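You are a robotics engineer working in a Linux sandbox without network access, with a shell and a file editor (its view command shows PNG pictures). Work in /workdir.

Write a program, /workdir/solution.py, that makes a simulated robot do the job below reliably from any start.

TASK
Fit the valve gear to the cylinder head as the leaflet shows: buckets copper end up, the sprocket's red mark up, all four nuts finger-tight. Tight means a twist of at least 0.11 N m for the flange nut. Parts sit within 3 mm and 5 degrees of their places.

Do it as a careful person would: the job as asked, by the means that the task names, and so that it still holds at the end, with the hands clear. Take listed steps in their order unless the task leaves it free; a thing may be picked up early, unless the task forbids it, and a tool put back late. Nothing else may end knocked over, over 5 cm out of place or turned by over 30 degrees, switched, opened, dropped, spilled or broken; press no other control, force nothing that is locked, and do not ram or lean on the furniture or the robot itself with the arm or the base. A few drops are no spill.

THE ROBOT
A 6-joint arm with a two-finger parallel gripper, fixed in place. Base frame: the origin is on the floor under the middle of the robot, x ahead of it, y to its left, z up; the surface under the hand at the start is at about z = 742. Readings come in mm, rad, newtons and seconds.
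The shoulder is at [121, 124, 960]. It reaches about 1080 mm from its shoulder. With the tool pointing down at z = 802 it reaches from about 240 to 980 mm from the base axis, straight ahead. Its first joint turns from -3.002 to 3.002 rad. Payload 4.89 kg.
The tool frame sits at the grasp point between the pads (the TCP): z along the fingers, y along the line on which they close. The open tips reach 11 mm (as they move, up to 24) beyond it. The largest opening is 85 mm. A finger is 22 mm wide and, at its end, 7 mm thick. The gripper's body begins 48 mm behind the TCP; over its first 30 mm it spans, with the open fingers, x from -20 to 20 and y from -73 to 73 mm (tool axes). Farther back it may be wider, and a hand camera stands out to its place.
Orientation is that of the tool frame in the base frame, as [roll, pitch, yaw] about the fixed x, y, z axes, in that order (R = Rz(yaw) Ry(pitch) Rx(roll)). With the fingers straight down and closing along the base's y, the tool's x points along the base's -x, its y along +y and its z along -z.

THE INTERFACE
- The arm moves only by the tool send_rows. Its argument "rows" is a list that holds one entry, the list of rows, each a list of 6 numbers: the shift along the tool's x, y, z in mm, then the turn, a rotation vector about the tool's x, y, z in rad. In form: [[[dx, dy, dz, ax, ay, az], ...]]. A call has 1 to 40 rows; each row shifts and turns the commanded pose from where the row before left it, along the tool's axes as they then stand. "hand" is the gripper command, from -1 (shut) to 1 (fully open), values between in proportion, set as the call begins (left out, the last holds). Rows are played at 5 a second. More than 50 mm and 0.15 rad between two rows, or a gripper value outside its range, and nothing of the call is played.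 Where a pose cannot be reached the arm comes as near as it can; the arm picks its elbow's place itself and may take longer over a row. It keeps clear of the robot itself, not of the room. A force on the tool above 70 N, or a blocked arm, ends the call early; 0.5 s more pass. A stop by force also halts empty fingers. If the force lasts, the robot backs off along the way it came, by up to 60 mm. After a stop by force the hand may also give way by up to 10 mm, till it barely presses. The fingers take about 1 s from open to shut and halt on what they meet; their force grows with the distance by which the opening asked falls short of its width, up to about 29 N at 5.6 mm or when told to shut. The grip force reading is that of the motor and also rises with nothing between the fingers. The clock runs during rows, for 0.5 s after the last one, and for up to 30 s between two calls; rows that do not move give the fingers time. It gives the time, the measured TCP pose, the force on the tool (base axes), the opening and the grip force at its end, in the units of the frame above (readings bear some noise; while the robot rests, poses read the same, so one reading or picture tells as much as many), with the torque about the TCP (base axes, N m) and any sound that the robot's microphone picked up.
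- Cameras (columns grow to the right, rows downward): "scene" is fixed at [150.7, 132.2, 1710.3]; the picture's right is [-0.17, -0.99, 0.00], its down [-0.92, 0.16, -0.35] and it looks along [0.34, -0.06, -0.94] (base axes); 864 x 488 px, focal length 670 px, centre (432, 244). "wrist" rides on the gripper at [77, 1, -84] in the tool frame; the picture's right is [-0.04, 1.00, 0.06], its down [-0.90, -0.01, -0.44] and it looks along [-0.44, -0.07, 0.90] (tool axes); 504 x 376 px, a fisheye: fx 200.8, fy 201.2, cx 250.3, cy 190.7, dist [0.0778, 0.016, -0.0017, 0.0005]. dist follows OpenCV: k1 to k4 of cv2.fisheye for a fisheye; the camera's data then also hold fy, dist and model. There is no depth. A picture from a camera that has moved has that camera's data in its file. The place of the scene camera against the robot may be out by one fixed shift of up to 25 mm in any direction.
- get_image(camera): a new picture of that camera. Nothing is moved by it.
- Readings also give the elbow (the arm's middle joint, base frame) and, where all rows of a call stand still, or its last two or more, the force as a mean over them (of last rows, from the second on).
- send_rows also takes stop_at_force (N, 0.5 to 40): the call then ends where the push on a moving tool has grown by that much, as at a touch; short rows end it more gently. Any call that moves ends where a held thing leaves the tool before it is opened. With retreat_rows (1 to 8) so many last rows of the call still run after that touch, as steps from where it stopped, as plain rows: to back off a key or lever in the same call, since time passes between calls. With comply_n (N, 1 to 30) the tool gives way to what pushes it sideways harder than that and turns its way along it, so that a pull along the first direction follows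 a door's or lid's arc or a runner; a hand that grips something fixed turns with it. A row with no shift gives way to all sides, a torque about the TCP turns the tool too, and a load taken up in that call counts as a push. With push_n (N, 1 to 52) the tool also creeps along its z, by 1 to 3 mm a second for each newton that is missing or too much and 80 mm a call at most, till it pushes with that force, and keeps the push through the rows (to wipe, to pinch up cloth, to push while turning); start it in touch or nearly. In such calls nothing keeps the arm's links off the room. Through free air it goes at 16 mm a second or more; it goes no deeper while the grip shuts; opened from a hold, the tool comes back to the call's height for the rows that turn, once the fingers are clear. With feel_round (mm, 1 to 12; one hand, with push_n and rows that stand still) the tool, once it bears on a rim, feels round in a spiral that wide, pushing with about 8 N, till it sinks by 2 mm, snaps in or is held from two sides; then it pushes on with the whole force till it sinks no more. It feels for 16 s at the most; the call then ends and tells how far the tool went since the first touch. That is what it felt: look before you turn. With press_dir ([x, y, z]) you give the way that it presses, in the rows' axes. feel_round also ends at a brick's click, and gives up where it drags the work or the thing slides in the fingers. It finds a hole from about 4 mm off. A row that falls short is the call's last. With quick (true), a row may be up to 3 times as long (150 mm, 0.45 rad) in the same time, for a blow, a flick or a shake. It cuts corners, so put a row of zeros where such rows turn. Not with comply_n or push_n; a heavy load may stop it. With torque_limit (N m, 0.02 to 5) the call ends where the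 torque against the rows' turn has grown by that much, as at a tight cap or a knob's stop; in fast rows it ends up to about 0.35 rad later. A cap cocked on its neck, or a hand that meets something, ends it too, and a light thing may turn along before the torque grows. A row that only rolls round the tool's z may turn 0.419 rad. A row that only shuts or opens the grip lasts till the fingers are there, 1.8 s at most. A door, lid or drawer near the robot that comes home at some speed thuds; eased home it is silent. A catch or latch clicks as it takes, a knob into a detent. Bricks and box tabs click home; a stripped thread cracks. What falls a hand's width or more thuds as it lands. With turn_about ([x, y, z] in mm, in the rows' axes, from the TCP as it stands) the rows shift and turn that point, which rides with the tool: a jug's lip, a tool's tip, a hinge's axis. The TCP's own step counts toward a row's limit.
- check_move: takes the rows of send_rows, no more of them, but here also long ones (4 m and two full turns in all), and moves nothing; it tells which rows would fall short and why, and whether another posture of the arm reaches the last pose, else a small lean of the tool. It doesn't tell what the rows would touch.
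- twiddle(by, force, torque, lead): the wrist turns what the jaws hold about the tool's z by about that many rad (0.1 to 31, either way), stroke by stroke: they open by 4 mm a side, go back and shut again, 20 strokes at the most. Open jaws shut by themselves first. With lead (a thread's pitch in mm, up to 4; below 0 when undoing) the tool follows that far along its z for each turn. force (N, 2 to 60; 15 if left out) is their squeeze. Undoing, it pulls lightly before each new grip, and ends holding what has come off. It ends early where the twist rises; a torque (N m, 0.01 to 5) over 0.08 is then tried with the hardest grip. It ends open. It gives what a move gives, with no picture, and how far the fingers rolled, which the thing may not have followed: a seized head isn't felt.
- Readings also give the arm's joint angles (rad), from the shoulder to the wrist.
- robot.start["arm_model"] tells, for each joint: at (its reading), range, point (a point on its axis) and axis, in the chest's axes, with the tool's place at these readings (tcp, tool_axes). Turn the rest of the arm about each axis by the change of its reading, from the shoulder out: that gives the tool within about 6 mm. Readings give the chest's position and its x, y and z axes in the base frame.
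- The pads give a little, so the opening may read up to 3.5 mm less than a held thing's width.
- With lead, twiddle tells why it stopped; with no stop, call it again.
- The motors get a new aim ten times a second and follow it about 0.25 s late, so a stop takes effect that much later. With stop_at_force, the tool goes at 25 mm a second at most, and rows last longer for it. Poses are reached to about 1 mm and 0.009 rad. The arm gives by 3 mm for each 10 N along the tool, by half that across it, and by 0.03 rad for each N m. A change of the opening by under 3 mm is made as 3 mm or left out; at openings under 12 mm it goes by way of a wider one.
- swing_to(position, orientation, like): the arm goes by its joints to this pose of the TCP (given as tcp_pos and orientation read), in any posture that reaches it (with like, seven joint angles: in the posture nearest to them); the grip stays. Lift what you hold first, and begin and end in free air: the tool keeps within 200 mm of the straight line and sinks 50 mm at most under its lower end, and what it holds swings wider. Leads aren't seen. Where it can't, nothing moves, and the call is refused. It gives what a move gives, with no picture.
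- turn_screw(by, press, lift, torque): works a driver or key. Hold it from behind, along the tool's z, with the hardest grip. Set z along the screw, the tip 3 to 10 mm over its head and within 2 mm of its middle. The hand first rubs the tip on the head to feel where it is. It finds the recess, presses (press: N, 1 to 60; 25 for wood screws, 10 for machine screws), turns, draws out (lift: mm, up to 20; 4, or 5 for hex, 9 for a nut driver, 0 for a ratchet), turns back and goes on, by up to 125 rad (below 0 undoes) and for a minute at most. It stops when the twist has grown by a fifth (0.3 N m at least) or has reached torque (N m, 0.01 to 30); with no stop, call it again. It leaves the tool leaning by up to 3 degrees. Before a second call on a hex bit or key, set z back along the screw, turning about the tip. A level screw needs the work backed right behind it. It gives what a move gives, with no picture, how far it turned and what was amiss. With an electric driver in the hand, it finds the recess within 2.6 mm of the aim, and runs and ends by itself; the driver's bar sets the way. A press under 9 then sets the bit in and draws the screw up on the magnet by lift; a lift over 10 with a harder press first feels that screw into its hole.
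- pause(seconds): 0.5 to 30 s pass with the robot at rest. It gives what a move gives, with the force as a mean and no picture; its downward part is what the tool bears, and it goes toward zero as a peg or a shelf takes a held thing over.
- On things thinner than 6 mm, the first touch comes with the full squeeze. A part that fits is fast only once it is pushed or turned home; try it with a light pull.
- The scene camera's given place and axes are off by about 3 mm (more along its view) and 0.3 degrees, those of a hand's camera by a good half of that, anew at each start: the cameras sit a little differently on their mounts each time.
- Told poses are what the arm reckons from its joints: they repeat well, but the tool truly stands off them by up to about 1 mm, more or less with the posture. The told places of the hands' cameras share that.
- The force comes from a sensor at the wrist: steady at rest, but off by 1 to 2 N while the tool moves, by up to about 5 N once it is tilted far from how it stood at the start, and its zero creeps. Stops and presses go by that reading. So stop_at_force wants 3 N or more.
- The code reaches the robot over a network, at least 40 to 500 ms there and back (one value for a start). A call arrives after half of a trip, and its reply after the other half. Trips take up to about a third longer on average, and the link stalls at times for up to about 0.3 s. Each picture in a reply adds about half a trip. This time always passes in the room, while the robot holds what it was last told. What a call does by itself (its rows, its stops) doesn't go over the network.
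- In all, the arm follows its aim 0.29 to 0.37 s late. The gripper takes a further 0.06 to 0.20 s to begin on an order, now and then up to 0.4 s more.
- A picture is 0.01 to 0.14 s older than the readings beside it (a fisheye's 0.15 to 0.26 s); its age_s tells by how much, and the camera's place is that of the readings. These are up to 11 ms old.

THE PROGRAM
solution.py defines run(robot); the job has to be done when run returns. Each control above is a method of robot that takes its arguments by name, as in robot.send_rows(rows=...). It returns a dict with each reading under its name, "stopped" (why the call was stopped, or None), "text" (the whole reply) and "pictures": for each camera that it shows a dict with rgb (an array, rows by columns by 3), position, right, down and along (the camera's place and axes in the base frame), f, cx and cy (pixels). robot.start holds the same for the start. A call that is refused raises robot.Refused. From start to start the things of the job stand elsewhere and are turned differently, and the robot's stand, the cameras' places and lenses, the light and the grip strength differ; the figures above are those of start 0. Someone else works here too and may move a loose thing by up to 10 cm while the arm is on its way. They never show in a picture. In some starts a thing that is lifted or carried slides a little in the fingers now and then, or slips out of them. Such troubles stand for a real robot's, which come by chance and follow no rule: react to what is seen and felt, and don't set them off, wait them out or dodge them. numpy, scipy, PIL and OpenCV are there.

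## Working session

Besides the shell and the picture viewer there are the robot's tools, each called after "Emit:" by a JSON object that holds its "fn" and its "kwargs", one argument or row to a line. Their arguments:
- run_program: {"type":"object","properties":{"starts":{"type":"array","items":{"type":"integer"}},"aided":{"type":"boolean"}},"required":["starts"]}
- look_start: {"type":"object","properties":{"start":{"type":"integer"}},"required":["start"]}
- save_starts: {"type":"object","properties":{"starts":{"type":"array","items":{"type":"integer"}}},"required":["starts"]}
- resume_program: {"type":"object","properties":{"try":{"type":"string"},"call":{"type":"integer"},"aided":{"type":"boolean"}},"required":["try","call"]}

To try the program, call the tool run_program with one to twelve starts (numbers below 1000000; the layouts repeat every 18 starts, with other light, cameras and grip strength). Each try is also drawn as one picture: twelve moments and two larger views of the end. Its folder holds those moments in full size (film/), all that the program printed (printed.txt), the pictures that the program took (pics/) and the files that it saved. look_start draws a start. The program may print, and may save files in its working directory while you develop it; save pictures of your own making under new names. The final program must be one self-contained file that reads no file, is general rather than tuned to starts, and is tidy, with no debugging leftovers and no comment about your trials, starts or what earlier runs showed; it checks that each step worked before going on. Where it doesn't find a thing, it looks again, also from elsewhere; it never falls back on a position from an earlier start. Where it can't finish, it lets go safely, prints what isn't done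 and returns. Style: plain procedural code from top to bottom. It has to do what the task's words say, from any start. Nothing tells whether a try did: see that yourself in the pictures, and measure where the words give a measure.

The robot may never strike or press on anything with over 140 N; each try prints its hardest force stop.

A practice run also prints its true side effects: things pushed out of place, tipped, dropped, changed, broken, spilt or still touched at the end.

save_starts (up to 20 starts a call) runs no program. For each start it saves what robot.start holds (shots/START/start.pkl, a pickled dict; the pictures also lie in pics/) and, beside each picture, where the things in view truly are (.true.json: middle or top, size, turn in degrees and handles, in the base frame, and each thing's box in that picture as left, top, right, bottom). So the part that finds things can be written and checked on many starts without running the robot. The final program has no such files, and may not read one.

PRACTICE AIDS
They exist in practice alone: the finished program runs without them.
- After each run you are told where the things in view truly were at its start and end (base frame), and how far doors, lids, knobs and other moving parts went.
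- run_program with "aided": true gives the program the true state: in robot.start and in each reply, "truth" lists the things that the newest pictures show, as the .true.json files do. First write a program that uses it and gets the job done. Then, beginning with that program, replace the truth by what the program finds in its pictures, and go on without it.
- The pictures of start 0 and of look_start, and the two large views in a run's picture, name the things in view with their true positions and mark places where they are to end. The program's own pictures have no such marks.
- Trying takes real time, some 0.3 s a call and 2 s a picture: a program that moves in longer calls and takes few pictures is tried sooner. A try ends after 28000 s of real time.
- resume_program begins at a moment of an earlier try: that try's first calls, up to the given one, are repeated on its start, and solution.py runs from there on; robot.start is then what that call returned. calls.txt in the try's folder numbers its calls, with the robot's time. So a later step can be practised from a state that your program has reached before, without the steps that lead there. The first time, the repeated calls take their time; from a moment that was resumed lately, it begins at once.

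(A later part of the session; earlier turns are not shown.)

```bash
cd /workdir && sed -n 960,1484p solution.py
```

```text
    before = [thing for thing in job.things if thing.loose]
    untouched = [thing for thing in before if thing is not job.part]
    places = SURVEY + SECOND_SURVEY * (job.mishaps > 1)
    views = [look_from(job, viewpoint(x, y, 230, heading)) for x, y, heading in places]
    job.things = [thing for thing in job.things if not thing.loose]
    first, leads = not job.first_views, {kind: [] for kind in SEATS}
    if first:
        job.first_views = views
        chart_surroundings(job, views)
    for kind in ("camshaft", "pipe", "cap", "bucket", "nut"):
        rests = RESTS[kind][:2 if kind == "camshaft" else 1] if missing(job, kind) else []
        poses = guesses(views, kind, AREA, rests, count=10 * len(SEATS[kind]))
        poses += [old.pose for old in before if old.kind == kind]
        if kind == wanted and job.mishaps:
            poses += [shift(z=lift) @ seat for seat in open_seats(job, kind) for lift in (0, 8)]
        for thing in sightings(job, views, kind, poses):
            # The nuts beyond this job's end of the bench belong to the gearbox.
            foreign = kind == "nut" and thing.pose[0, 3] < -290
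            if foreign or not missing(job, kind) or overlaps(job, kind, thing.pose):
                continue
            if (first and thing.score > SURE[kind] - 0.05) or any(is_unmoved(thing, old) for old in untouched):
                job.things.append(thing)
            elif len(leads[kind]) < missing(job, kind) + 1:
                leads[kind].append(thing.pose)
    for kind in sorted(SEATS, key=lambda kind: kind == wanted):
        leads[kind] += [old.pose for old in untouched if old.kind == kind and not overlaps(job, kind, old.pose)]
        if kind == wanted and missing(job, kind):
            leads[kind] += leads_on_head(job, kind) if job.mishaps > 1 else []
            leads[kind] += [spot @ RESTS[kind][0][0] for spot in changed_spots(job, views)[:3 + 2 * job.mishaps]]
        admit(job, kind, leads[kind])


# ---------------------------------------------------------------- choosing a grip

# The parts' places, in the leaflet's order.
SEATS = {
    "bucket": [shift(x, 0, -5) for x in BORES],
    "pipe": [shift(0, 44.3, 15)],
    "camshaft": [shift(0, 0, 22)],
    "cap": [shift(x, 0, 31) for x in (-50, 50)],
    "nut": [shift(x, y, 47) for x, y in STUDS],
}
# How high above its seat a part first meets the head, and how high it is let go.
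ENTRY = {"bucket": (18.5, 5), "pipe": (14, 0), "camshaft": (9, 0), "cap": (30, 5), "nut": (12, 7)}

# The ways to pinch a part, first the one that it is fitted by: the hand's pose there in the
# part's frame, the part's width and how far the fingertips go past that point.
ACROSS_Y, ACROSS_Z = turn(z=PI / 2) @ DOWN, turn(y=PI / 2) @ DOWN
PINCHES = {
    "bucket": [(ACROSS_Y, 26, -1.5), (ACROSS_Y, 26, 4), (ACROSS_Z, 27, 4)],
    "pipe": [(shift(z=22) @ ACROSS_Y, 12, 7), (shift(z=-5) @ DOWN, 46, 4), (shift(z=22) @ ACROSS_Z, 14, 3)],
    "camshaft": [(shift(x=5) @ ACROSS_Y, 14.6, 7)],
    "cap": [(DOWN, 16, 1), (shift(z=2) @ ACROSS_Y, 66, 3), (shift(y=20) @ ACROSS_Z, 18, 3)],
    "nut": [(ACROSS_Y, 13.8, 2.5), (ACROSS_Y, 15, 2), (ACROSS_Z, 14, 3)],
}
SPARE = 8.0  # how much wider than the part the jaws open


def roll_of(pose):
    return np.arctan2(pose[2, 1], pose[2, 2])


def on_head(pose, margin=0):
    return (abs(pose[:2, 3] - [0, 6]) + margin < [97, 47]).all()


def stances(thing):
    """Poses that look the same as the thing's own; for a fallen part, the one that is most like its rest."""
    pose, is_round = thing.pose, thing.kind in ROUND
    if thing.kind == "camshaft":
        return [pose]
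    if abs(pose[2, 2]) > 0.99:
        return [pose @ turn(z=spin) for spin in np.arange(0, 2 * PI, PI / 12 if is_round else PI)]
    return [pose @ turn(z=np.arctan2(-pose[2, 1], -pose[2, 0]) if is_round else PI * (pose[2, 0] > pose[2, 1]))]


def awkwardness(job, points, tool, gap):
    """A cost for a tool pose: little room, a far turn, a lean, the wrist too near or far, a failure there."""
    if tool[2, 2] > -0.54 or abs(tool[2, 1]) > 0.5:
        return np.inf
    off_heading = abs(posture(job, tool)[5] - easy_heading(job, tool))
    if off_heading > 2.7:
        return np.inf
    space = room(points, tool, gap)
    reach = norm(outward(job, backed(tool, 300)))
    strain = max(330 - reach, 0) + 0.5 * max(reach - 860, 0)
    failures = sum(1 + (norm(turn_of(inv(bad) @ tool)) < 0.3)
                   for bad in job.bad_grips if apart(tool, bad) < 20 and abs(bad[:3, 1] @ tool[:3, 1]) > 0.95)
    return (30 * np.exp(-space / 3) + 100 * max(0.5 - space, 0) + off_heading ** 2 + 30 * (1 + tool[2, 2])
            + strain + 30 * failures)


def hindrance(thing, solids, tool):
    """A cost for a grip by which the thing cannot be drawn out, or in which the camera does not see it."""
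    top = np.c_[circle(5.5, *thing.pose[:2, 3], 6), [outline_points(thing.kind, thing.pose)[:, 2].max()] * 6]
    caught = thing.kind == "nut" and hidden(top, backed(tool, 300)[:3, 3], solids).any()
    return 1000 * caught + 25 * hidden(top - [0, 0, 6], carried(tool, (77, 0, -84)), solids).mean()


def ways(job, thing, pinches, pitches, goals):
    """The ways to carry the thing to one of the goals, which are pairs of a pose and a cost."""
    points, solids, poses, found = obstacles(job, thing), screens(job, thing), stances(thing), []
    floor = max(underside(thing.kind, thing.pose), 0 if on_head(thing.pose) else TABLE)
    for pinch, width, depth in pinches:
        for grip in [pinch @ turn(y=pitch) @ turn(z=flip) for pitch in pitches for flip in (0, PI)]:
            up, height = (poses[0] @ grip)[2, :3], (poses[0] @ grip)[2, 3]
            if up[2] > -0.54:
                continue
            # To keep the fingertips off the floor, hold a standing part higher and a lying one less deep.
            bite = height - floor - 1.2 - abs(up[1]) * (width / 2 + 8)
            lack = max(11 * abs(up[0]) - depth * up[2] - bite, 0)
            relief = lack * up if len(poses) > 1 else np.array([0, 0, lack / up[2]])
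            weakness = 4 * norm(relief) + 60 * max(2.5 - bite, 0)
            grip = grip @ shift(*relief) @ shift(z=depth - finger_reach(width))
            sides = (0, -7, 7) if len(pitches) > 1 and up[2] < -0.985 else (0,)
            takes = [(pose, grip @ shift(side)) for pose in poses for side in sides]
            taking = [awkwardness(job, points, pose @ grip, width + SPARE) + hindrance(thing, solids, pose @ grip)
                      for pose, grip in takes] + 2 * abs(np.tile(sides, len(poses)))
            if min(taking) < 1000:
                pose, grip = takes[np.argmin(taking)]
                giving = [awkwardness(job, points, goal @ grip, width + SPARE) + cost for goal, cost in goals]
                found.append(SimpleNamespace(cost=min(taking) + min(giving) + weakness, grip=grip, width=width,
                                             pose=pose, goal=goals[np.argmin(giving)][0]))
    return found


def ways_to_seat(job, thing, seat):
    kind = thing.kind
    seat = shift(z=ENTRY[kind][1]) @ seat
    if kind != "camshaft":
        spins = np.arange(0, 2 * PI, PI / 2 if kind == "nut" else PI)
        return ways(job, thing, PINCHES[kind][:1], [0], [(seat @ turn(z=spin), 0) for spin in spins])
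    # The camshaft is taken however it is rolled: by the shaft, or failing that by the next lobe.
    rolled = turn(x=roll_of(thing.pose))
    points = outline_points(kind, rolled)
    lobe = points[abs(points[:, 0] - BORES[2]) < 7, 1]
    pinches = PINCHES[kind] + [(shift(BORES[2], (lobe.min() + lobe.max()) / 2) @ ACROSS_Y, np.ptp(lobe), 8)]
    found = ways(job, thing, [(inv(rolled) @ pinch, *sizes) for pinch, *sizes in pinches], [0], [(seat @ rolled, 0)])
    for way in found:
        # The camera sees the held camshaft best with the sprocket on its side.
        way.cost += 20 * (way.grip[0, 0] < 0) + 100 * (way.width != pinches[0][1])
    return found


def free_spots(job, thing):
    """Three places on the bench that are far from everything and from one another."""
    spots = level_grid((-270, 251, -140, 21), 10, TABLE).reshape(-1, 3)
    space, chosen = cKDTree(obstacles(job, thing)[:, :2]).query(spots[:, :2])[0], []
    for _ in range(3):
        chosen.append(spots[space.argmax()])
        space[norm(spots - chosen[-1], axis=1) < 100] = 0
    return chosen


def righting_cost(job, points, pose, gap):
    """How awkward it will be to take a lying part aslant from its top end, so as to stand it up."""
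    if abs(pose[2, 2]) > 0.5:
        return 0
    tool = shift(*pose[:3, 3]) @ turn(z=np.arctan2(-pose[0, 2], pose[1, 2])) @ turn(x=-0.7) @ DOWN @ shift(z=-22)
    return min(100, *[awkwardness(job, points, tool @ turn(z=flip), gap) for flip in (0, PI)])


def ways_aside(job, thing):
    """The ways to set the thing down in the open, as nearly the right way up as can be."""
    kind, points = thing.kind, obstacles(job, thing)
    rests = [rest for rest, _ in RESTS[kind][kind == "pipe":]] + [shift(z=9) @ turn(y=0.3)] * (kind == "nut")
    poses = [shift(*spot) @ turn(z=heading) @ rest
             for spot in free_spots(job, thing) for heading in np.arange(0, 2 * PI, PI / 4) for rest in rests]
    if kind == "pipe":
        poses += [holder.pose @ turn(z=heading) @ RESTS[kind][0][0]
                  for holder in job.things if holder.kind == "holder" for heading in (0, PI)]
    # The more often the part was set down already, the more a step toward upright is worth.
    worth, gap = 150 + 70 * job.detours, PINCHES[kind][1][1] + SPARE
    goals = [(pose, worth * (min(thing.pose[2, 2] + 1, 1) - pose[2, 2]) + righting_cost(job, points, pose, gap))
             for pose in poses]
    pitches = np.arange(-4, 5, 2) if thing.pose[2, 2] > 0.99 else np.arange(32)
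    found = ways(job, thing, PINCHES[kind][kind in ROUND:], pitches * PI / 16, goals)
    for way in found:
        # To aim the pipe's legs at their holes, the camera has to see them from above.
        way.cost += 50 * (kind == "pipe" and is_upright(way.goal) and (way.goal @ way.grip)[2, 0] < 0)
    return found


def ways_to_drag(job, thing):
    """The ways to slide a hemmed-in thing toward more room, with the shut fingertips on its top."""
    points, heights = obstacles(job, thing), outline_points(thing.kind, thing.pose)[:, 2]
    pinch, width, _ = PINCHES[thing.kind][0]
    walls, start = cKDTree(points[points[:, 2] > heights.min() + 4, :2]), (thing.pose @ pinch)[:2, 3]
    grips = [shift(*start, thing.pose[2, 3] + 21) @ turn(z=heading) @ DOWN for heading in np.arange(0, PI, PI / 6)]
    slides = []
    for slide in np.vstack([circle(length, corners=16) for length in (6, 10, 15, 21, 28)]):
        space = walls.query(start + np.linspace(0, 1, 8)[:, None] * slide)[0]
        if on_head(shift(*slide) @ thing.pose, 5) == on_head(thing.pose):
            jaws = max(clearance(points, shift(*slide) @ grip, width + SPARE) for grip in grips)
            scraping = max(min(space[0], 9) - space.min(), 0)
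            slides.append((3 * max(25 - space[-1], 0) + 5 * max(8 - jaws, 0) + 30 * scraping, *slide))
    found = []
    for heading in np.arange(0, 2 * PI, PI / 6):
        for x, y in [(0, 0), *oblong(-7, 7, -3, 3)]:
            tool = shift(*start, heights.max()) @ turn(z=heading) @ DOWN @ shift(x, y, -finger_reach(0))
            taking = awkwardness(job, points, tool, 0) + abs(x)
            found += [SimpleNamespace(cost=cost + taking + awkwardness(job, points, shift(dx, dy) @ tool, 0), width=0,
                                      grip=inv(thing.pose) @ tool, pose=thing.pose, goal=shift(dx, dy) @ thing.pose)
                      for cost, dx, dy in sorted(slides)[:5]]
    return found


def best_way(job, found):
    """The cheapest of the ways that the arm can follow, up to where it has drawn back again."""
    for way in sorted(found, key=lambda way: way.cost)[:12]:
        take, give = way.pose @ way.grip, way.goal @ way.grip
        stops = [*route(job.tool, backed(take)), take, *route(take, give), give, raised(backed(give))]
        if way.cost < 1000 and can_reach(job, stops):
            return way
    return None


def plan(job, thing, seat):
    """Chooses how to take the thing. Returns that way, and whether it leads to the seat."""
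    best = direct = best_way(job, ways_to_seat(job, thing, seat))
    if thing.kind != "camshaft" and (not direct or direct.cost > 80):
        aside = best_way(job, ways_aside(job, thing))
        if aside and (not direct or aside.cost + 50 < direct.cost):
            best = aside
        if not best or job.mishaps == 4 or room(obstacles(job, thing), best.pose @ best.grip, best.width + SPARE) < -1:
            best = best_way(job, ways_to_drag(job, thing)) or best
    if not best:
        raise Trouble(f"there is no way to take the {thing.kind}")
    return best, best is direct


# ---------------------------------------------------------------- handling parts

def lower(job, tool, stride, force, line=(0, 0, 1)):
    """Goes down along the line to the tool pose's height. Returns whether it met that force."""
    return creep(job, np.multiply(line, (tool - job.tool)[2, 3] / line[2]), stride, force)


def hand_view(job):
    """A picture of the hand's camera, placed in the tool frame."""
    view = look(job)
    return dict(view, eye=inv(job.tool) @ view["eye"])


def check_hold(job, kind, width):
    if abs(job.gap - width) > (2.0 if width == PINCHES[kind][0][1] else 2.8):
        raise Trouble(f"the jaws do not hold the {kind} as they should")


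def pick(job, thing, way):
    """Grips the thing, watching it on the way down. Returns its pose in the tool frame."""
    kind, solids, views = thing.kind, screens(job, thing), []
    # The jaws open less wide where something stands close by.
    lack = np.clip(1.5 - room(obstacles(job, thing), way.pose @ way.grip, way.width + SPARE), 0, 1.8)
    move(job, route(job.tool, backed(way.pose @ way.grip)), hand=hand_for(way.width + SPARE - 2 * lack))
    for distance in (36, 26):
        views.append(look(job))
        way.pose = fit(views, kind, way.pose, looseness(kind, way.pose), solids)
        in_sight = len(edges_seen(views[-1], kind, way.pose, solids)) > 30
        least = LEAST_MATCH[kind] * (1 if is_upright(way.pose) else 0.5)
        if in_sight and match(views[-1:], kind, way.pose, solids) < least:
            raise Trouble(f"the {kind} is not where it was")
        tool = way.pose @ way.grip
        move(job, [backed(tool, distance)], 5, stop_at_force=8)
    settle(job, backed(tool, 26), (0, 0, 20))
    touched = lower(job, tool, 1.5, 5, tool[:3, 2]) and lower(job, shift(z=1.5) @ tool, 0.7, 5, tool[:3, 2])
    if touched and job.tool[2, 3] > tool[2, 3] + 3:
        raise Trouble(f"the fingers met something beside the {kind}")
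    set_gap(job, 0)
    check_hold(job, kind, way.width)
    held = inv(way.grip)
    held[[0, 2], 3] = (inv(job.tool) @ way.pose)[[0, 2], 3]
    held = fit([hand_view(job)], kind, held, [0.7, 0.3, 0.3, 0.003, 0.01, 0.003])
    # A nut is small enough to lie under something, so it leaves by the way the fingers came.
    if kind == "nut" and tool[2, 2] > -0.99:
        move(job, [backed(job.tool)], 12)
    return held


def held_now(job, kind, held):
    """How the part sits in the fingers by now: it may have slid down or swung between the pads."""
    view, pads = hand_view(job), shift(z=finger_reach(job.gap) - 6)
    edges = edges_seen(view, kind, held, ())
    tries = [(shift(*-slide * job.tool[2, :3] * [1, 0, 1]) @ pads @ turn(y=swing) @ inv(pads) @ held,
              0.006 * abs(slide) + 0.3 * abs(swing))
             for slide in np.arange(-3, 13, 0.75) for swing in np.linspace(-0.24, 0.24, 25)]
    held = max(tries, key=lambda pair: agreement(view, pair[0], edges).mean() - pair[1])[0]
    # Held across its two legs, the pipe can also turn askew.
    askew = 0.04 if kind == "pipe" and job.gap > 30 else 0.003
    return fit([view], kind, held, [0.3 if kind in ROUND else 1, 0.3, 2, askew, 0.015, askew], reaches=(3, 2, 1.5, 1.5))


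def low_route(job, kind, held, end):
    """A route for a held part that climbs no higher than it has to, to clear what stands in its way."""
    points, corners = obstacles(job, job.part), outline_points(kind, held)
    load = np.c_[corners.min(0), corners.max(0)].ravel()
    stops = steps_through(job, route(job.tool, end, TRAVEL + 35 * (kind == "pipe")), 25)
    sinks = np.zeros(len(stops))
    for i, stop in enumerate(stops):
        for sink in np.linspace(0, underside(kind, stop @ held) - TABLE - 35, 14):
            if clearance(points, shift(z=-sink) @ stop, job.gap, load) < 14:
                break
            sinks[i] = sink
    sinks = np.maximum(np.minimum.accumulate(sinks), np.minimum.accumulate(sinks[::-1])[::-1])
    stops = [shift(z=-sinks[max(i - 1, 0):i + 2].min()) @ stop for i, stop in enumerate(stops)]
    return [shift(z=14) @ job.tool] + stops


def bring(job, kind, way, held, height):
    """Carries the part to this height over the way's goal. Returns how it is held there."""
    over = shift(z=height + 14) @ way.goal @ inv(held)
    if norm((job.tool - over)[:2, 3]) < 8 and norm(turn_of(inv(job.tool) @ over)) < 0.1:
        move(job, [shift(z=(over - job.tool)[2, 3]) @ job.tool, over], 10)
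    else:
        move(job, low_route(job, kind, held, over) + [over], 25)
    check_hold(job, kind, way.width)
    held = held_now(job, kind, held)
    tool = way.goal @ inv(held)
    move(job, [shift(z=height) @ tool], 4, stop_at_force=10)
    settle(job, tool, carried(inv(tool), [*way.goal[:2, 3], underside(kind, way.goal)]))
    return held


def peck(job, tool):
    """Tries the places round the tool pose with light touches, for a hold that is too weak to push with."""
    for x, y in [(0, 0), *circle(1, corners=4), (0, 2), (0, -2)]:
        settle(job, shift(x, y) @ tool, (0, 0, 20))
        lower(job, tool, 1, 3.5)
        if job.tool[2, 3] - tool[2, 3] < 4.5:
            return
        creep(job, (0, 0, 4), 2, 8)


def insert(job, kind, way, held):
    """Lowers the part into its holes or onto its studs, feeling for them where it meets a rim."""
    entry, release = ENTRY[kind]
    # A camshaft that is rolled far stands on its lobes, a little above its seat.
    leeway = 3 + 2.5 * (not is_upright(way.goal)) if kind in ("nut", "camshaft") else 4.5
    for attempt in range(5):
        held = bring(job, kind, way, held, entry - release + 4)
        tool = way.goal @ inv(held)
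        if kind == "camshaft":
            lower(job, tool, 1, 7 + 2 * attempt)
        elif way.width != PINCHES[kind][0][1]:
            peck(job, tool)
        elif lower(job, shift(z=-4 * (kind == "nut")) @ tool, 1, 4):
            rim, down = job.tool[2, 3], (-job.tool[2, :3]).tolist()
            note(job, job.robot.send_rows(rows=[[STILL] * 2], push_n=9, feel_round=4, press_dir=down))
            if kind == "nut" and 3.3 < rim - job.tool[2, 3] < 6:
                return check_hold(job, kind, way.width)
        elif kind == "nut":
            continue
        if job.tool[2, 3] - tool[2, 3] < leeway:
            return check_hold(job, kind, way.width)
    raise Trouble(f"the {kind} does not go in")


def set_down(job, kind, way, held):
    if kind == "pipe" and is_upright(way.goal):
        return insert(job, kind, way, held)
    held = bring(job, kind, way, held, 8)
    lower(job, shift(z=-2) @ way.goal @ inv(held), 0.6, 3.5)


def transfer(job, thing, way, seat):
    """Takes the part to the seat, or without one to the way's goal. If that fails, puts it back."""
    job.bad_grips.append(way.pose @ way.grip)
    held = pick(job, thing, way)
    job.bad_grips.pop()
    try:
        if seat is None:
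            set_down(job, thing.kind, way, held)
        elif thing.kind != "nut" or apart(way.pose, seat) > 9:
            insert(job, thing.kind, way, held)
    except Trouble:
        if abs(job.gap - way.width) < 4:
            way.goal = way.pose
            set_down(job, thing.kind, way, held)
        raise


def drag(job, way):
    tool, slide = way.pose @ way.grip, (way.goal - way.pose)[:3, 3]
    move(job, route(job.tool, tool), hand=-1)
    move(job, [shift(z=15) @ tool], 5, stop_at_force=8)
    if not lower(job, shift(z=-5) @ tool, 1, 3) or job.tool[2, 3] > tool[2, 3] + 5:
        job.bad_grips.append(tool)
        raise Trouble("the fingertips did not come down on the part")
    play(job, [[*(slide @ job.tool[:3, :3] / 16).tolist(), 0, 0, 0]] * 16, push_n=4)


def let_go(job):
    """Opens the jaws and draws the hand back; at the end of its reach, also upright and toward the robot."""
    set_gap(job, job.gap + SPARE)
    play(job, rows_through(job, [backed(job.tool)], 8) + [STILL] * 2)
    if not can_reach(job, [raised(job.tool)]):
        nearer = job.tool[:3, 3] - 60 * unit(outward(job, job.tool))
        move(job, [raised(shift(*nearer) @ turn(z=posture(job, job.tool)[5]) @ DOWN)], 10)


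def tighten(job):
    """Runs the nut down. A weak grip slips early, so the twist asked for falls toward what is needed."""
    for torque in (0.17, 0.17, 0.17, 0.15, 0.135, 0.135, 0.125, 0.125):
        reply = job.robot.twiddle(by=25, force=15, torque=torque, lead=1.25)
        note(job, reply)
        if "rose to the torque" in reply["text"]:
            return
        if job.gap < 5:
            break
    raise Trouble("the nut does not get tight")


def press_home(job, kind, seat):
    rise = feel_face(job, (*seat[:2, 3], outline_points(kind, seat)[:, 2].max()))
    if abs(rise) > 2.7:
        raise Trouble(f"the {kind} is not in its seat")


def time_camshaft(job, thing, within=0.03):
    """Checks that the camshaft lies in its seat, and turns it by the sprocket until the mark is up."""
    seat, solids = SEATS["camshaft"][0], screens(job, thing)
    for _ in range(9):
        views = [look_from(job, viewpoint(*spot)) for spot in ((190, 0, 170, 1.57), (90, -70, 175))]
        thing.pose = fit(views, "camshaft", roll_by_mark(views, seat), [1, 0.5, 2, 0.1, 0.03, 0.005], solids)
        roll = roll_of(thing.pose)
        if not merit(views, "camshaft", thing.pose, solids) or apart(thing.pose, seat) > (3 if abs(roll) < 1 else 4.5):
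            raise Trouble("the camshaft is not in its seat")
        if abs(roll) < within:
            return
        tools = [seat @ turn(x=lean) @ shift(109.5 + thing.pose[0, 3], 0, 13 + finger_reach(0)) @ DOWN
                 for lean in np.linspace(0.5, -0.5, 9) * np.clip(roll, -1, 1)]
        move(job, route(job.tool, tools[0]), hand=hand_for(19))
        move(job, [tools[0]], 5, stop_at_force=8)
        set_gap(job, 0)
        move(job, [tool @ inv(tools[0]) @ job.tool for tool in tools[1:]], 4)
        let_go(job)
    raise Trouble("the sprocket's mark does not stay up")


def fit_one(job, kind):
    """Takes one loose part of the kind to its seat, or a step toward where it can be taken from."""
    loose = [thing for thing in job.things if thing.kind == kind and thing.loose]
    if not loose:
        raise Trouble(f"no {kind} is to be seen")
    # A part that lies on the head is in the way and comes first, then those that stand upright.
    thing = job.part = max(loose, key=lambda thing: 4 * (thing.pose[2, 3] > -15) + thing.pose[2, 2] + thing.score)
    seats = open_seats(job, kind)
    seat = next((seat for seat in seats if norm((seat - thing.pose)[:2, 3]) < 3), seats[0])
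    way, direct = plan(job, thing, seat)
    if way.width:
        transfer(job, thing, way, seat if direct else None)
        if direct and kind == "nut":
            tighten(job)
        let_go(job)
    else:
        drag(job, way)
    job.detours = 0 if direct else job.detours + 1
    if not direct:
        job.things = [other for other in job.things if other is not thing]
        job.things += examine(job, kind, way.goal)
        return
    if kind == "camshaft":
        time_camshaft(job, thing)
    else:
        press_home(job, kind, seat)
    thing.pose, thing.loose = seat, False


def open_seats(job, kind):
    return [seat for seat in SEATS[kind]
            if not any(thing.kind == kind and not thing.loose and apart(thing.pose, seat) < 5 for thing in job.things)]


def fit_all(job, kind):
    """Fills all seats of a kind, looking the bench over again after each mishap."""
    for _ in range(30):
        if not open_seats(job, kind):
            return
        if job.mishaps > 7:
            break
        try:
            if job.mishaps or missing(job, kind):
                survey(job, kind)
            fit_one(job, kind)
            job.mishaps = 0
        except (Trouble, job.robot.Refused) as trouble:
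            print(f"Trying again: {trouble}")
            job.mishaps += 1
            let_go(job)
    raise Trouble(f"a {kind} could not be fitted")


def inspect(job):
    """Looks the finished head over, and strikes off a pipe or nut that no longer shows at its seat."""
    time_camshaft(job, next(thing for thing in job.things if thing.kind == "camshaft"), within=0.05)
    views = head_views(job)
    for thing in [thing for thing in job.things if thing.kind in ("pipe", "nut")]:
        near, solids = nearest_views(views, thing.pose, 4), screens(job, thing)
        pose = fit(near, thing.kind, thing.pose, [1, 1, 2, 0, 0, 0], solids)
        if not merit(near, thing.kind, pose, solids) or apart(pose, thing.pose) > 4:
            job.things = [other for other in job.things if other is not thing]


def run(robot):
    start = robot.start
    job = SimpleNamespace(robot=robot, bench=shift(z=742 - TABLE) @ turn(z=-PI / 2), camera_fix=SAME, gains=1.0,
                          pivot=np.add(start["chest position"], start["arm_model"]["point"][0]),
                          things=[], clutter=[], first_views=[], part=None, bad_grips=[], detours=0, mishaps=0)
    note(job, start)
    try:
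        find_head(job)
        calibrate(job)
        for kind in SEATS:
            fit_all(job, kind)
        inspect(job)
        for kind in SEATS:
            fit_all(job, kind)
        print("The valve gear is fitted.")
    except (Trouble, robot.Refused) as trouble:
        undone = [f"{len(open_seats(job, kind))} x {kind}" for kind in SEATS if open_seats(job, kind)]
        print(f"Stopped: {trouble}. Not fitted: {', '.join(undone) or 'nothing'}.")
    try:
        move(job, [raised(job.tool, 280)], hand=1)
    except (Trouble, robot.Refused) as trouble:
        print(f"The hand could not be drawn back: {trouble}")
```

View /workdir/runs/029_start206/film.png

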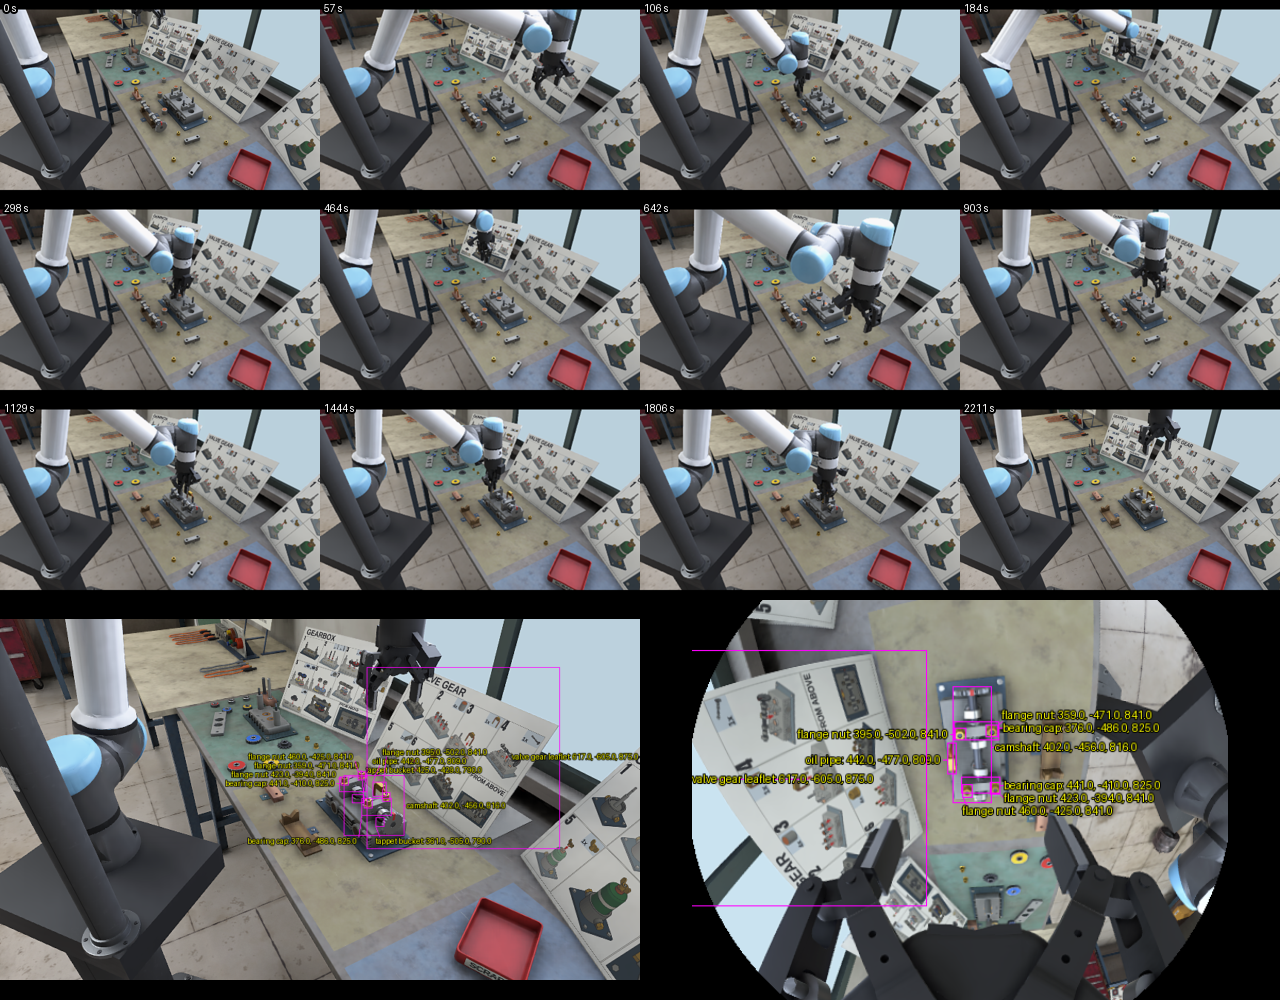

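```bash
cd /workdir && cat > dev/ends.py <<'E'
import sys,glob,cv2,numpy as np
rows=[]
for d in sorted(glob.glob(f'runs/{sys.argv[1]}_start*')):
    ps=sorted(glob.glob(d+'/pics/*_wrist.png'),key=lambda p:int(p.split('/')[-1].split('_')[0]))
    im=cv2.imread(ps[int(sys.argv[2])])
    x0,x1,y0,y1=map(int,sys.argv[3:7])
    c=cv2.resize(im[y0:y1,x0:x1],None,fx=500/(x1-x0),fy=500/(x1-x0),interpolation=cv2.INTER_CUBIC)
    c=np.clip(c*(110/np.median(c)),0,255).astype(np.uint8)
    cv2.putText(c,d[-3:],(4,22),0,0.8,(0,255,255),2)
    rows.append(c)
while len(rows)%3: rows.append(rows[0]*0)
cv2.imwrite('ends_montage.png',np.vstack([np.hstack(rows[i:i+3]) for i in range(0,len(rows),3)]))
E
python3 dev/ends.py 029 -6 70 370 0 180; cat dev/lib.py | head -80
```

```text
import glob, pickle, json, time, os, sys
os.environ['OMP_NUM_THREADS']='1';os.environ['OPENBLAS_NUM_THREADS']='1'
for _f in sorted(glob.glob('/workdir/src/*.py')): exec(compile(open(_f).read(), _f, 'exec'))
from g import sheet
np.set_printoptions(precision=2, suppress=True, linewidth=170)
def tool_of(r):
    T=shift(*r['tcp_pos']);T[:3,:3]=Rotation.from_euler('xyz',r['orientation']).as_matrix();return T
def vw(r,B=SAME,fix=SAME):
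    p=r.get('pose',r); v=make_view(r['pictures']['wrist'],tool_of(p),p['finger_gap'])
    v['eye']=inv(B)@v['eye']@fix; v['tool']=inv(B)@v['tool']; return v
def yaw_of(T): return np.degrees(np.arctan2(T[1,0],T[0,0]))
def true_head(tr):
    pipe=[t for t in tr if t['name']=='oil pipe'][0]
    return shift(*pipe['centre'])@turn(z=np.radians(pipe['yaw']))@shift(205.4,146,19)
def overlay(v,kind,pose,size=400,screens=(),dots=True,pad=8,mask=False):
    px=project(v,carried(pose,SHAPES[kind]['edges'][:,0])); c=(px.min(0)+px.max(0))/2; h=(px.max(0)-px.min(0)).max()/2+pad
    s=size/2/h; M=np.array([[s,0,size/2-s*c[0]],[0,s,size/2-s*c[1]]])
    rgb=v['rgb'].copy()
    if mask: rgb[v['clear']==0]+=[0,0,70]
    im=cv2.warpAffine(np.clip(rgb[:,:,::-1]*1.1,0,255).astype(np.uint8),M,(size,size),flags=cv2.INTER_CUBIC)
    if dots:
        for q in project(v,carried(pose,edges_seen(v,kind,pose,screens)[:,0])): cv2.circle(im,tuple(np.round(M@[*q,1]).astype(int)),1,(0,255,0),-1)
    return im
from scipy.spatial import cKDTree
def dimfit(kind,fn,G,inst,reaches=(3,2,2,1.5,1.5,1.5),prior=1.):
    """inst: list of dict(arr=f(v)->pairs, spread, screens); returns dims, values"""
    keys=list(G); g=np.array([G[k] for k in keys],float)+np.random.default_rng(1).uniform(.002,.02,len(keys))
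    vals=[np.zeros(len(i['spread'])) for i in inst]
    for reach in reaches:
        SHAPES[kind]=fn(**dict(zip(keys,g))); P0=SHAPES[kind]['edges'][:,0]; tree=cKDTree(P0)
        D=[(fn(**dict(zip(keys,g+1e-5*e)))['edges'][:,0]-P0)/1e-5 for e in np.eye(len(g))]
        A=np.eye(len(g))*prior;b=np.zeros(len(g));back=[];allr=[]
        for i,v in zip(inst,vals):
            pairs=i['arr'](v); tr=[trace(w,p,edges_seen(w,kind,p,i.get('screens',())),reach) for w,p in pairs]
            f=lambda pairs,tr:np.concatenate([misfit(*p,t) for p,t in zip(pairs,tr)])
            r=f(pairs,tr); sp=np.array(i['spread'],float)+1e-9
            J=np.array([(f(i['arr'](v+1e-3*e),tr)-r)/1e-3 for e in np.diag(sp)])
            ix=[tree.query(t[0])[1] if len(t[0]) else np.zeros(0,int) for t in tr]
            K=np.array([(f(pairs,[(t[0]+1e-2*d[j],t[1],t[2]) for t,j in zip(tr,ix)])-r)/1e-2 for d in D])
            w=1/(1+(r/(reach/2.5))**2); allr.append(r)
            Hi=inv((J*w)@J.T+np.eye(len(sp))); C=(K*w)@J.T; bj=(J*w)@r+v/sp
            A+=(K*w)@K.T-C@Hi@C.T; b+=(K*w)@r-C@Hi@bj; back.append((Hi,C,bj))
        dg=-np.linalg.solve(A,b); g+=dg
        for v,i,(Hi,C,bj) in zip(vals,inst,back): v-=(Hi@(bj+C.T@dg))*i['spread']
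        print(reach,np.median(abs(np.concatenate(allr))).round(3),end=' | ')
    G=dict(zip(keys,g.round(2).tolist())); print(G); SHAPES[kind]=fn(**G)
    return G,vals
def screen(shape): return dict(shape,edges=shape['edges'][:0])
def above(shape,z): return dict(shape,edges=shape['edges'][shape['edges'][:,0,2]>z])
def balance(V,v0):
    g=sample(v0['rgb'],project(v0,np.array([[0,0,0],[0,30,0],[0,-30,0],[80,35,0],[-80,35,0.]]))).mean(0)
    for v in V: v['rgb']=v['rgb']*(g.mean()/g)
def load(run,s):
    L=pickle.load(open(f'/workdir/runs/{run:03d}_start{s}/log.pkl','rb')); return {e['n']:e for e in L}
def jv(e):
    j=SimpleNamespace(**e['job']); j.things=[SimpleNamespace(**t) for t in j.things]
    p=dict(e['pics']['wrist']); p['rgb']=cv2.imdecode(p['rgb'],1)
    v=make_view(p,j.bench@j.tool,j.gap,j.gains); return j,dict(v,eye=inv(j.bench)@v['eye']@j.camera_fix,tool=j.tool)
def crop(v,point,half=60,size=400):
    c=project(v,np.array([point],float))[0]; s=size/2/half; M=np.array([[s,0,size/2-s*c[0]],[0,s,size/2-s*c[1]]])
    return cv2.warpAffine(np.clip(v['rgb'][:,:,::-1]*1.1,0,255).astype(np.uint8),M,(size,size),flags=cv2.INTER_CUBIC)
NAMES={'tappet bucket':'bucket','oil pipe':'pipe','camshaft':'camshaft','bearing cap':'cap','flange nut':'nut'}
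def bench_of(L): return [e['job']['bench'] for e in L.values() if 'job' in e][-1]
def tru(L,n,kind=None):
    B=inv(bench_of(L))
    return [(NAMES[t['name']],carried(B,t['centre']).round(1),round((t['yaw']+yaw_of(B)+180)%360-180),t['tilt']) for t in L[n]['reply'].get('truth') or [] if t['name'] in NAMES and kind in (None,NAMES[t['name']])]
```

View /workdir/ends_montage.png

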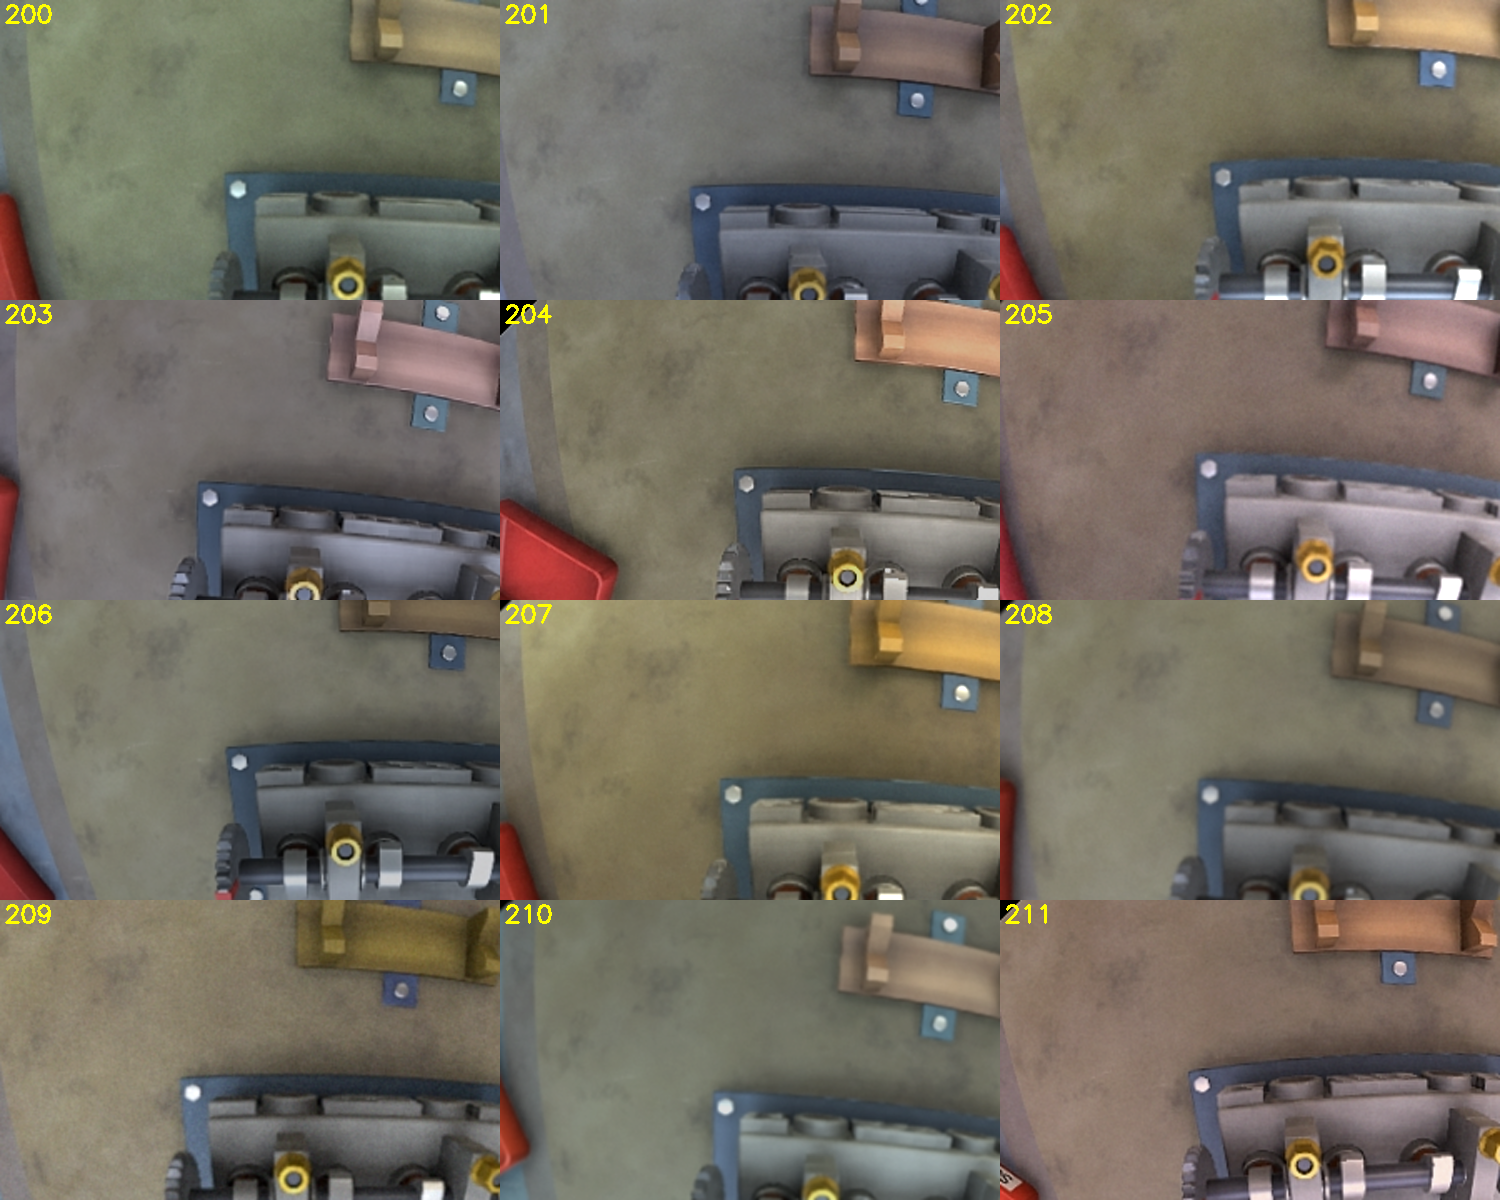

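```bash
cd /workdir && python3 dev/ends.py 029 -6 160 450 110 270
```

```text
(no output)
```

View /workdir/ends_montage.png

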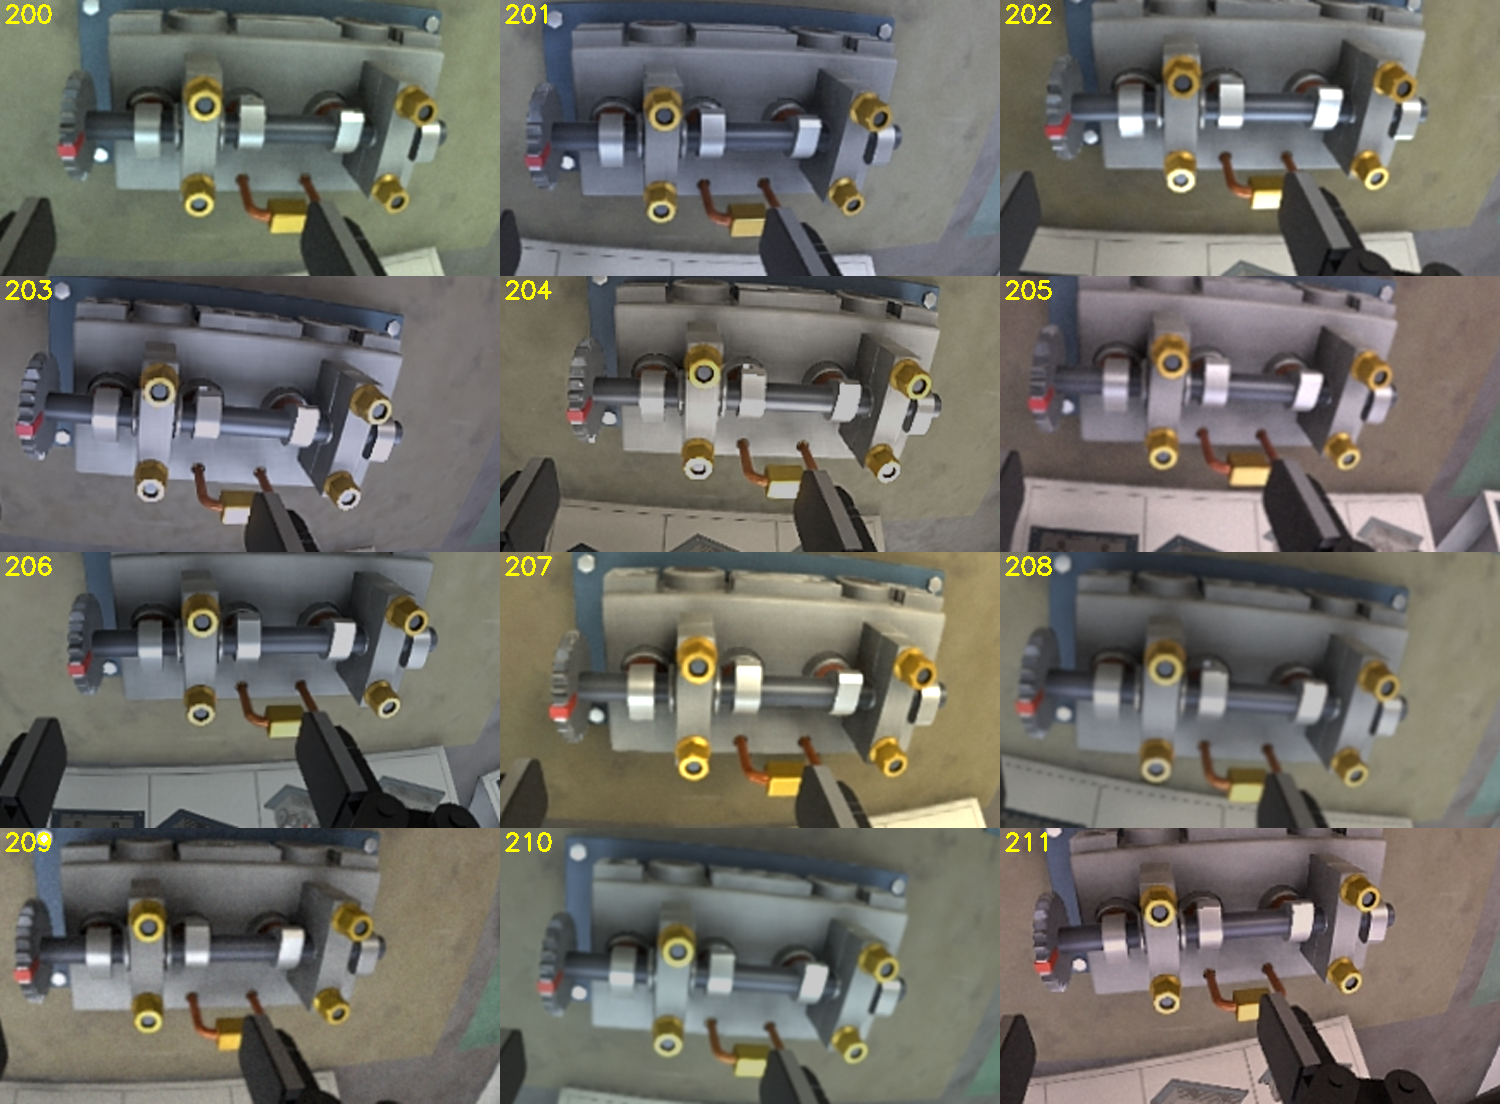

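```bash
cd /workdir && head -5 runs/029_start206/calls.txt | cut -c1-250; grep -h twiddle runs/029_start206/calls.txt | cut -c1-300; for d in runs/029_start*; do echo $d $(grep -c twiddle $d/calls.txt) $(grep twiddle $d/calls.txt | grep -o 'torque[^,}]*' | sort | uniq -c | tr '\n' ' '); done; ls runs/029_start206/pics | grep png | head -90 | tr '\n' ' '; cat runs/029_start206/pics/029_wrist.json
```

```text
1 4.1 s send_rows
2 4.4 s get_image
3 6.5 s send_rows
4 8.5 s send_rows
5 8.8 s get_image
555 1333.1 s twiddle
556 1393.7 s twiddle
557 1444.2 s twiddle
582 1564.6 s twiddle
583 1625.2 s twiddle
584 1688.5 s twiddle
608 1805.7 s twiddle
609 1866.0 s twiddle
610 1916.4 s twiddle
635 2030.0 s twiddle
636 2090.3 s twiddle
637 2151.8 s twiddle
638 2163.9 s twiddle
runs/029_start200 12
runs/029_start201 12
runs/029_start202 12
runs/029_start203 12
runs/029_start204 12
runs/029_start205 12
runs/029_start206 13
runs/029_start207 12
runs/029_start208 12
runs/029_start209 12
runs/029_start210 12
runs/029_start211 12
000_scene.png 000_wrist.png 002_wrist.png 006_wrist.png 008_wrist.png 011_wrist.png 013_wrist.png 016_wrist.png 018_wrist.png 021_wrist.png 029_wrist.png 032_wrist.png 034_wrist.png 037_wrist.png 039_wrist.png 042_wrist.png 044_wrist.png 047_wrist.png 049_wrist.png 053_wrist.png 056_wrist.png 067_wrist.png 070_wrist.png 084_wrist.png 087_wrist.png 089_wrist.png 091_wrist.png 094_wrist.png 096_wrist.png 098_wrist.png 101_wrist.png 103_wrist.png 107_wrist.png 111_wrist.png 114_wrist.png 118_wrist.png 124_wrist.png 130_wrist.png 136_wrist.png 141_wrist.png 146_wrist.png 149_wrist.png 153_wrist.png 156_wrist.png 160_wrist.png 162_wrist.png 166_wrist.png 169_wrist.png 188_wrist.png 190_wrist.png 192_wrist.png 194_wrist.png 196_wrist.png 198_wrist.png 201_wrist.png 203_wrist.png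 205_wrist.png 209_wrist.png 212_wrist.png 215_wrist.png 218_wrist.png 222_wrist.png 225_wrist.png 228_wrist.png 232_wrist.png 235_wrist.png 239_wrist.png 242_wrist.png 245_wrist.png 249_wrist.png 251_wrist.png 255_wrist.png 257_wrist.png 268_wrist.png 270_wrist.png 272_wrist.png 275_wrist.png 277_wrist.png 279_wrist.png 281_wrist.png 283_wrist.png 285_wrist.png 289_wrist.png 292_wrist.png 295_wrist.png 298_wrist.png 302_wrist.png 305_wrist.png 308_wrist.png 311_wrist.png {"position": [261.0, -372.3, 1022.2], "right": [0.6884, 0.7244, -0.0371], "down": [0.639, -0.5813, 0.5038], "along": [0.3434, -0.3705, -0.863], "f": 200.7, "cx": 251.8, "cy": 176.7, "fy": 201.2, "dist": [0.0897, 0.0158, 0.0005, 0.0006], "model": "fisheye", "age_s": 0.181}
```

Emit:
{"fn": "save_starts", "kwargs": {
  "starts": [206]
}}

```text
shots/206: start.pkl, pics/000_scene.true.json, pics/000_wrist.true.json
```

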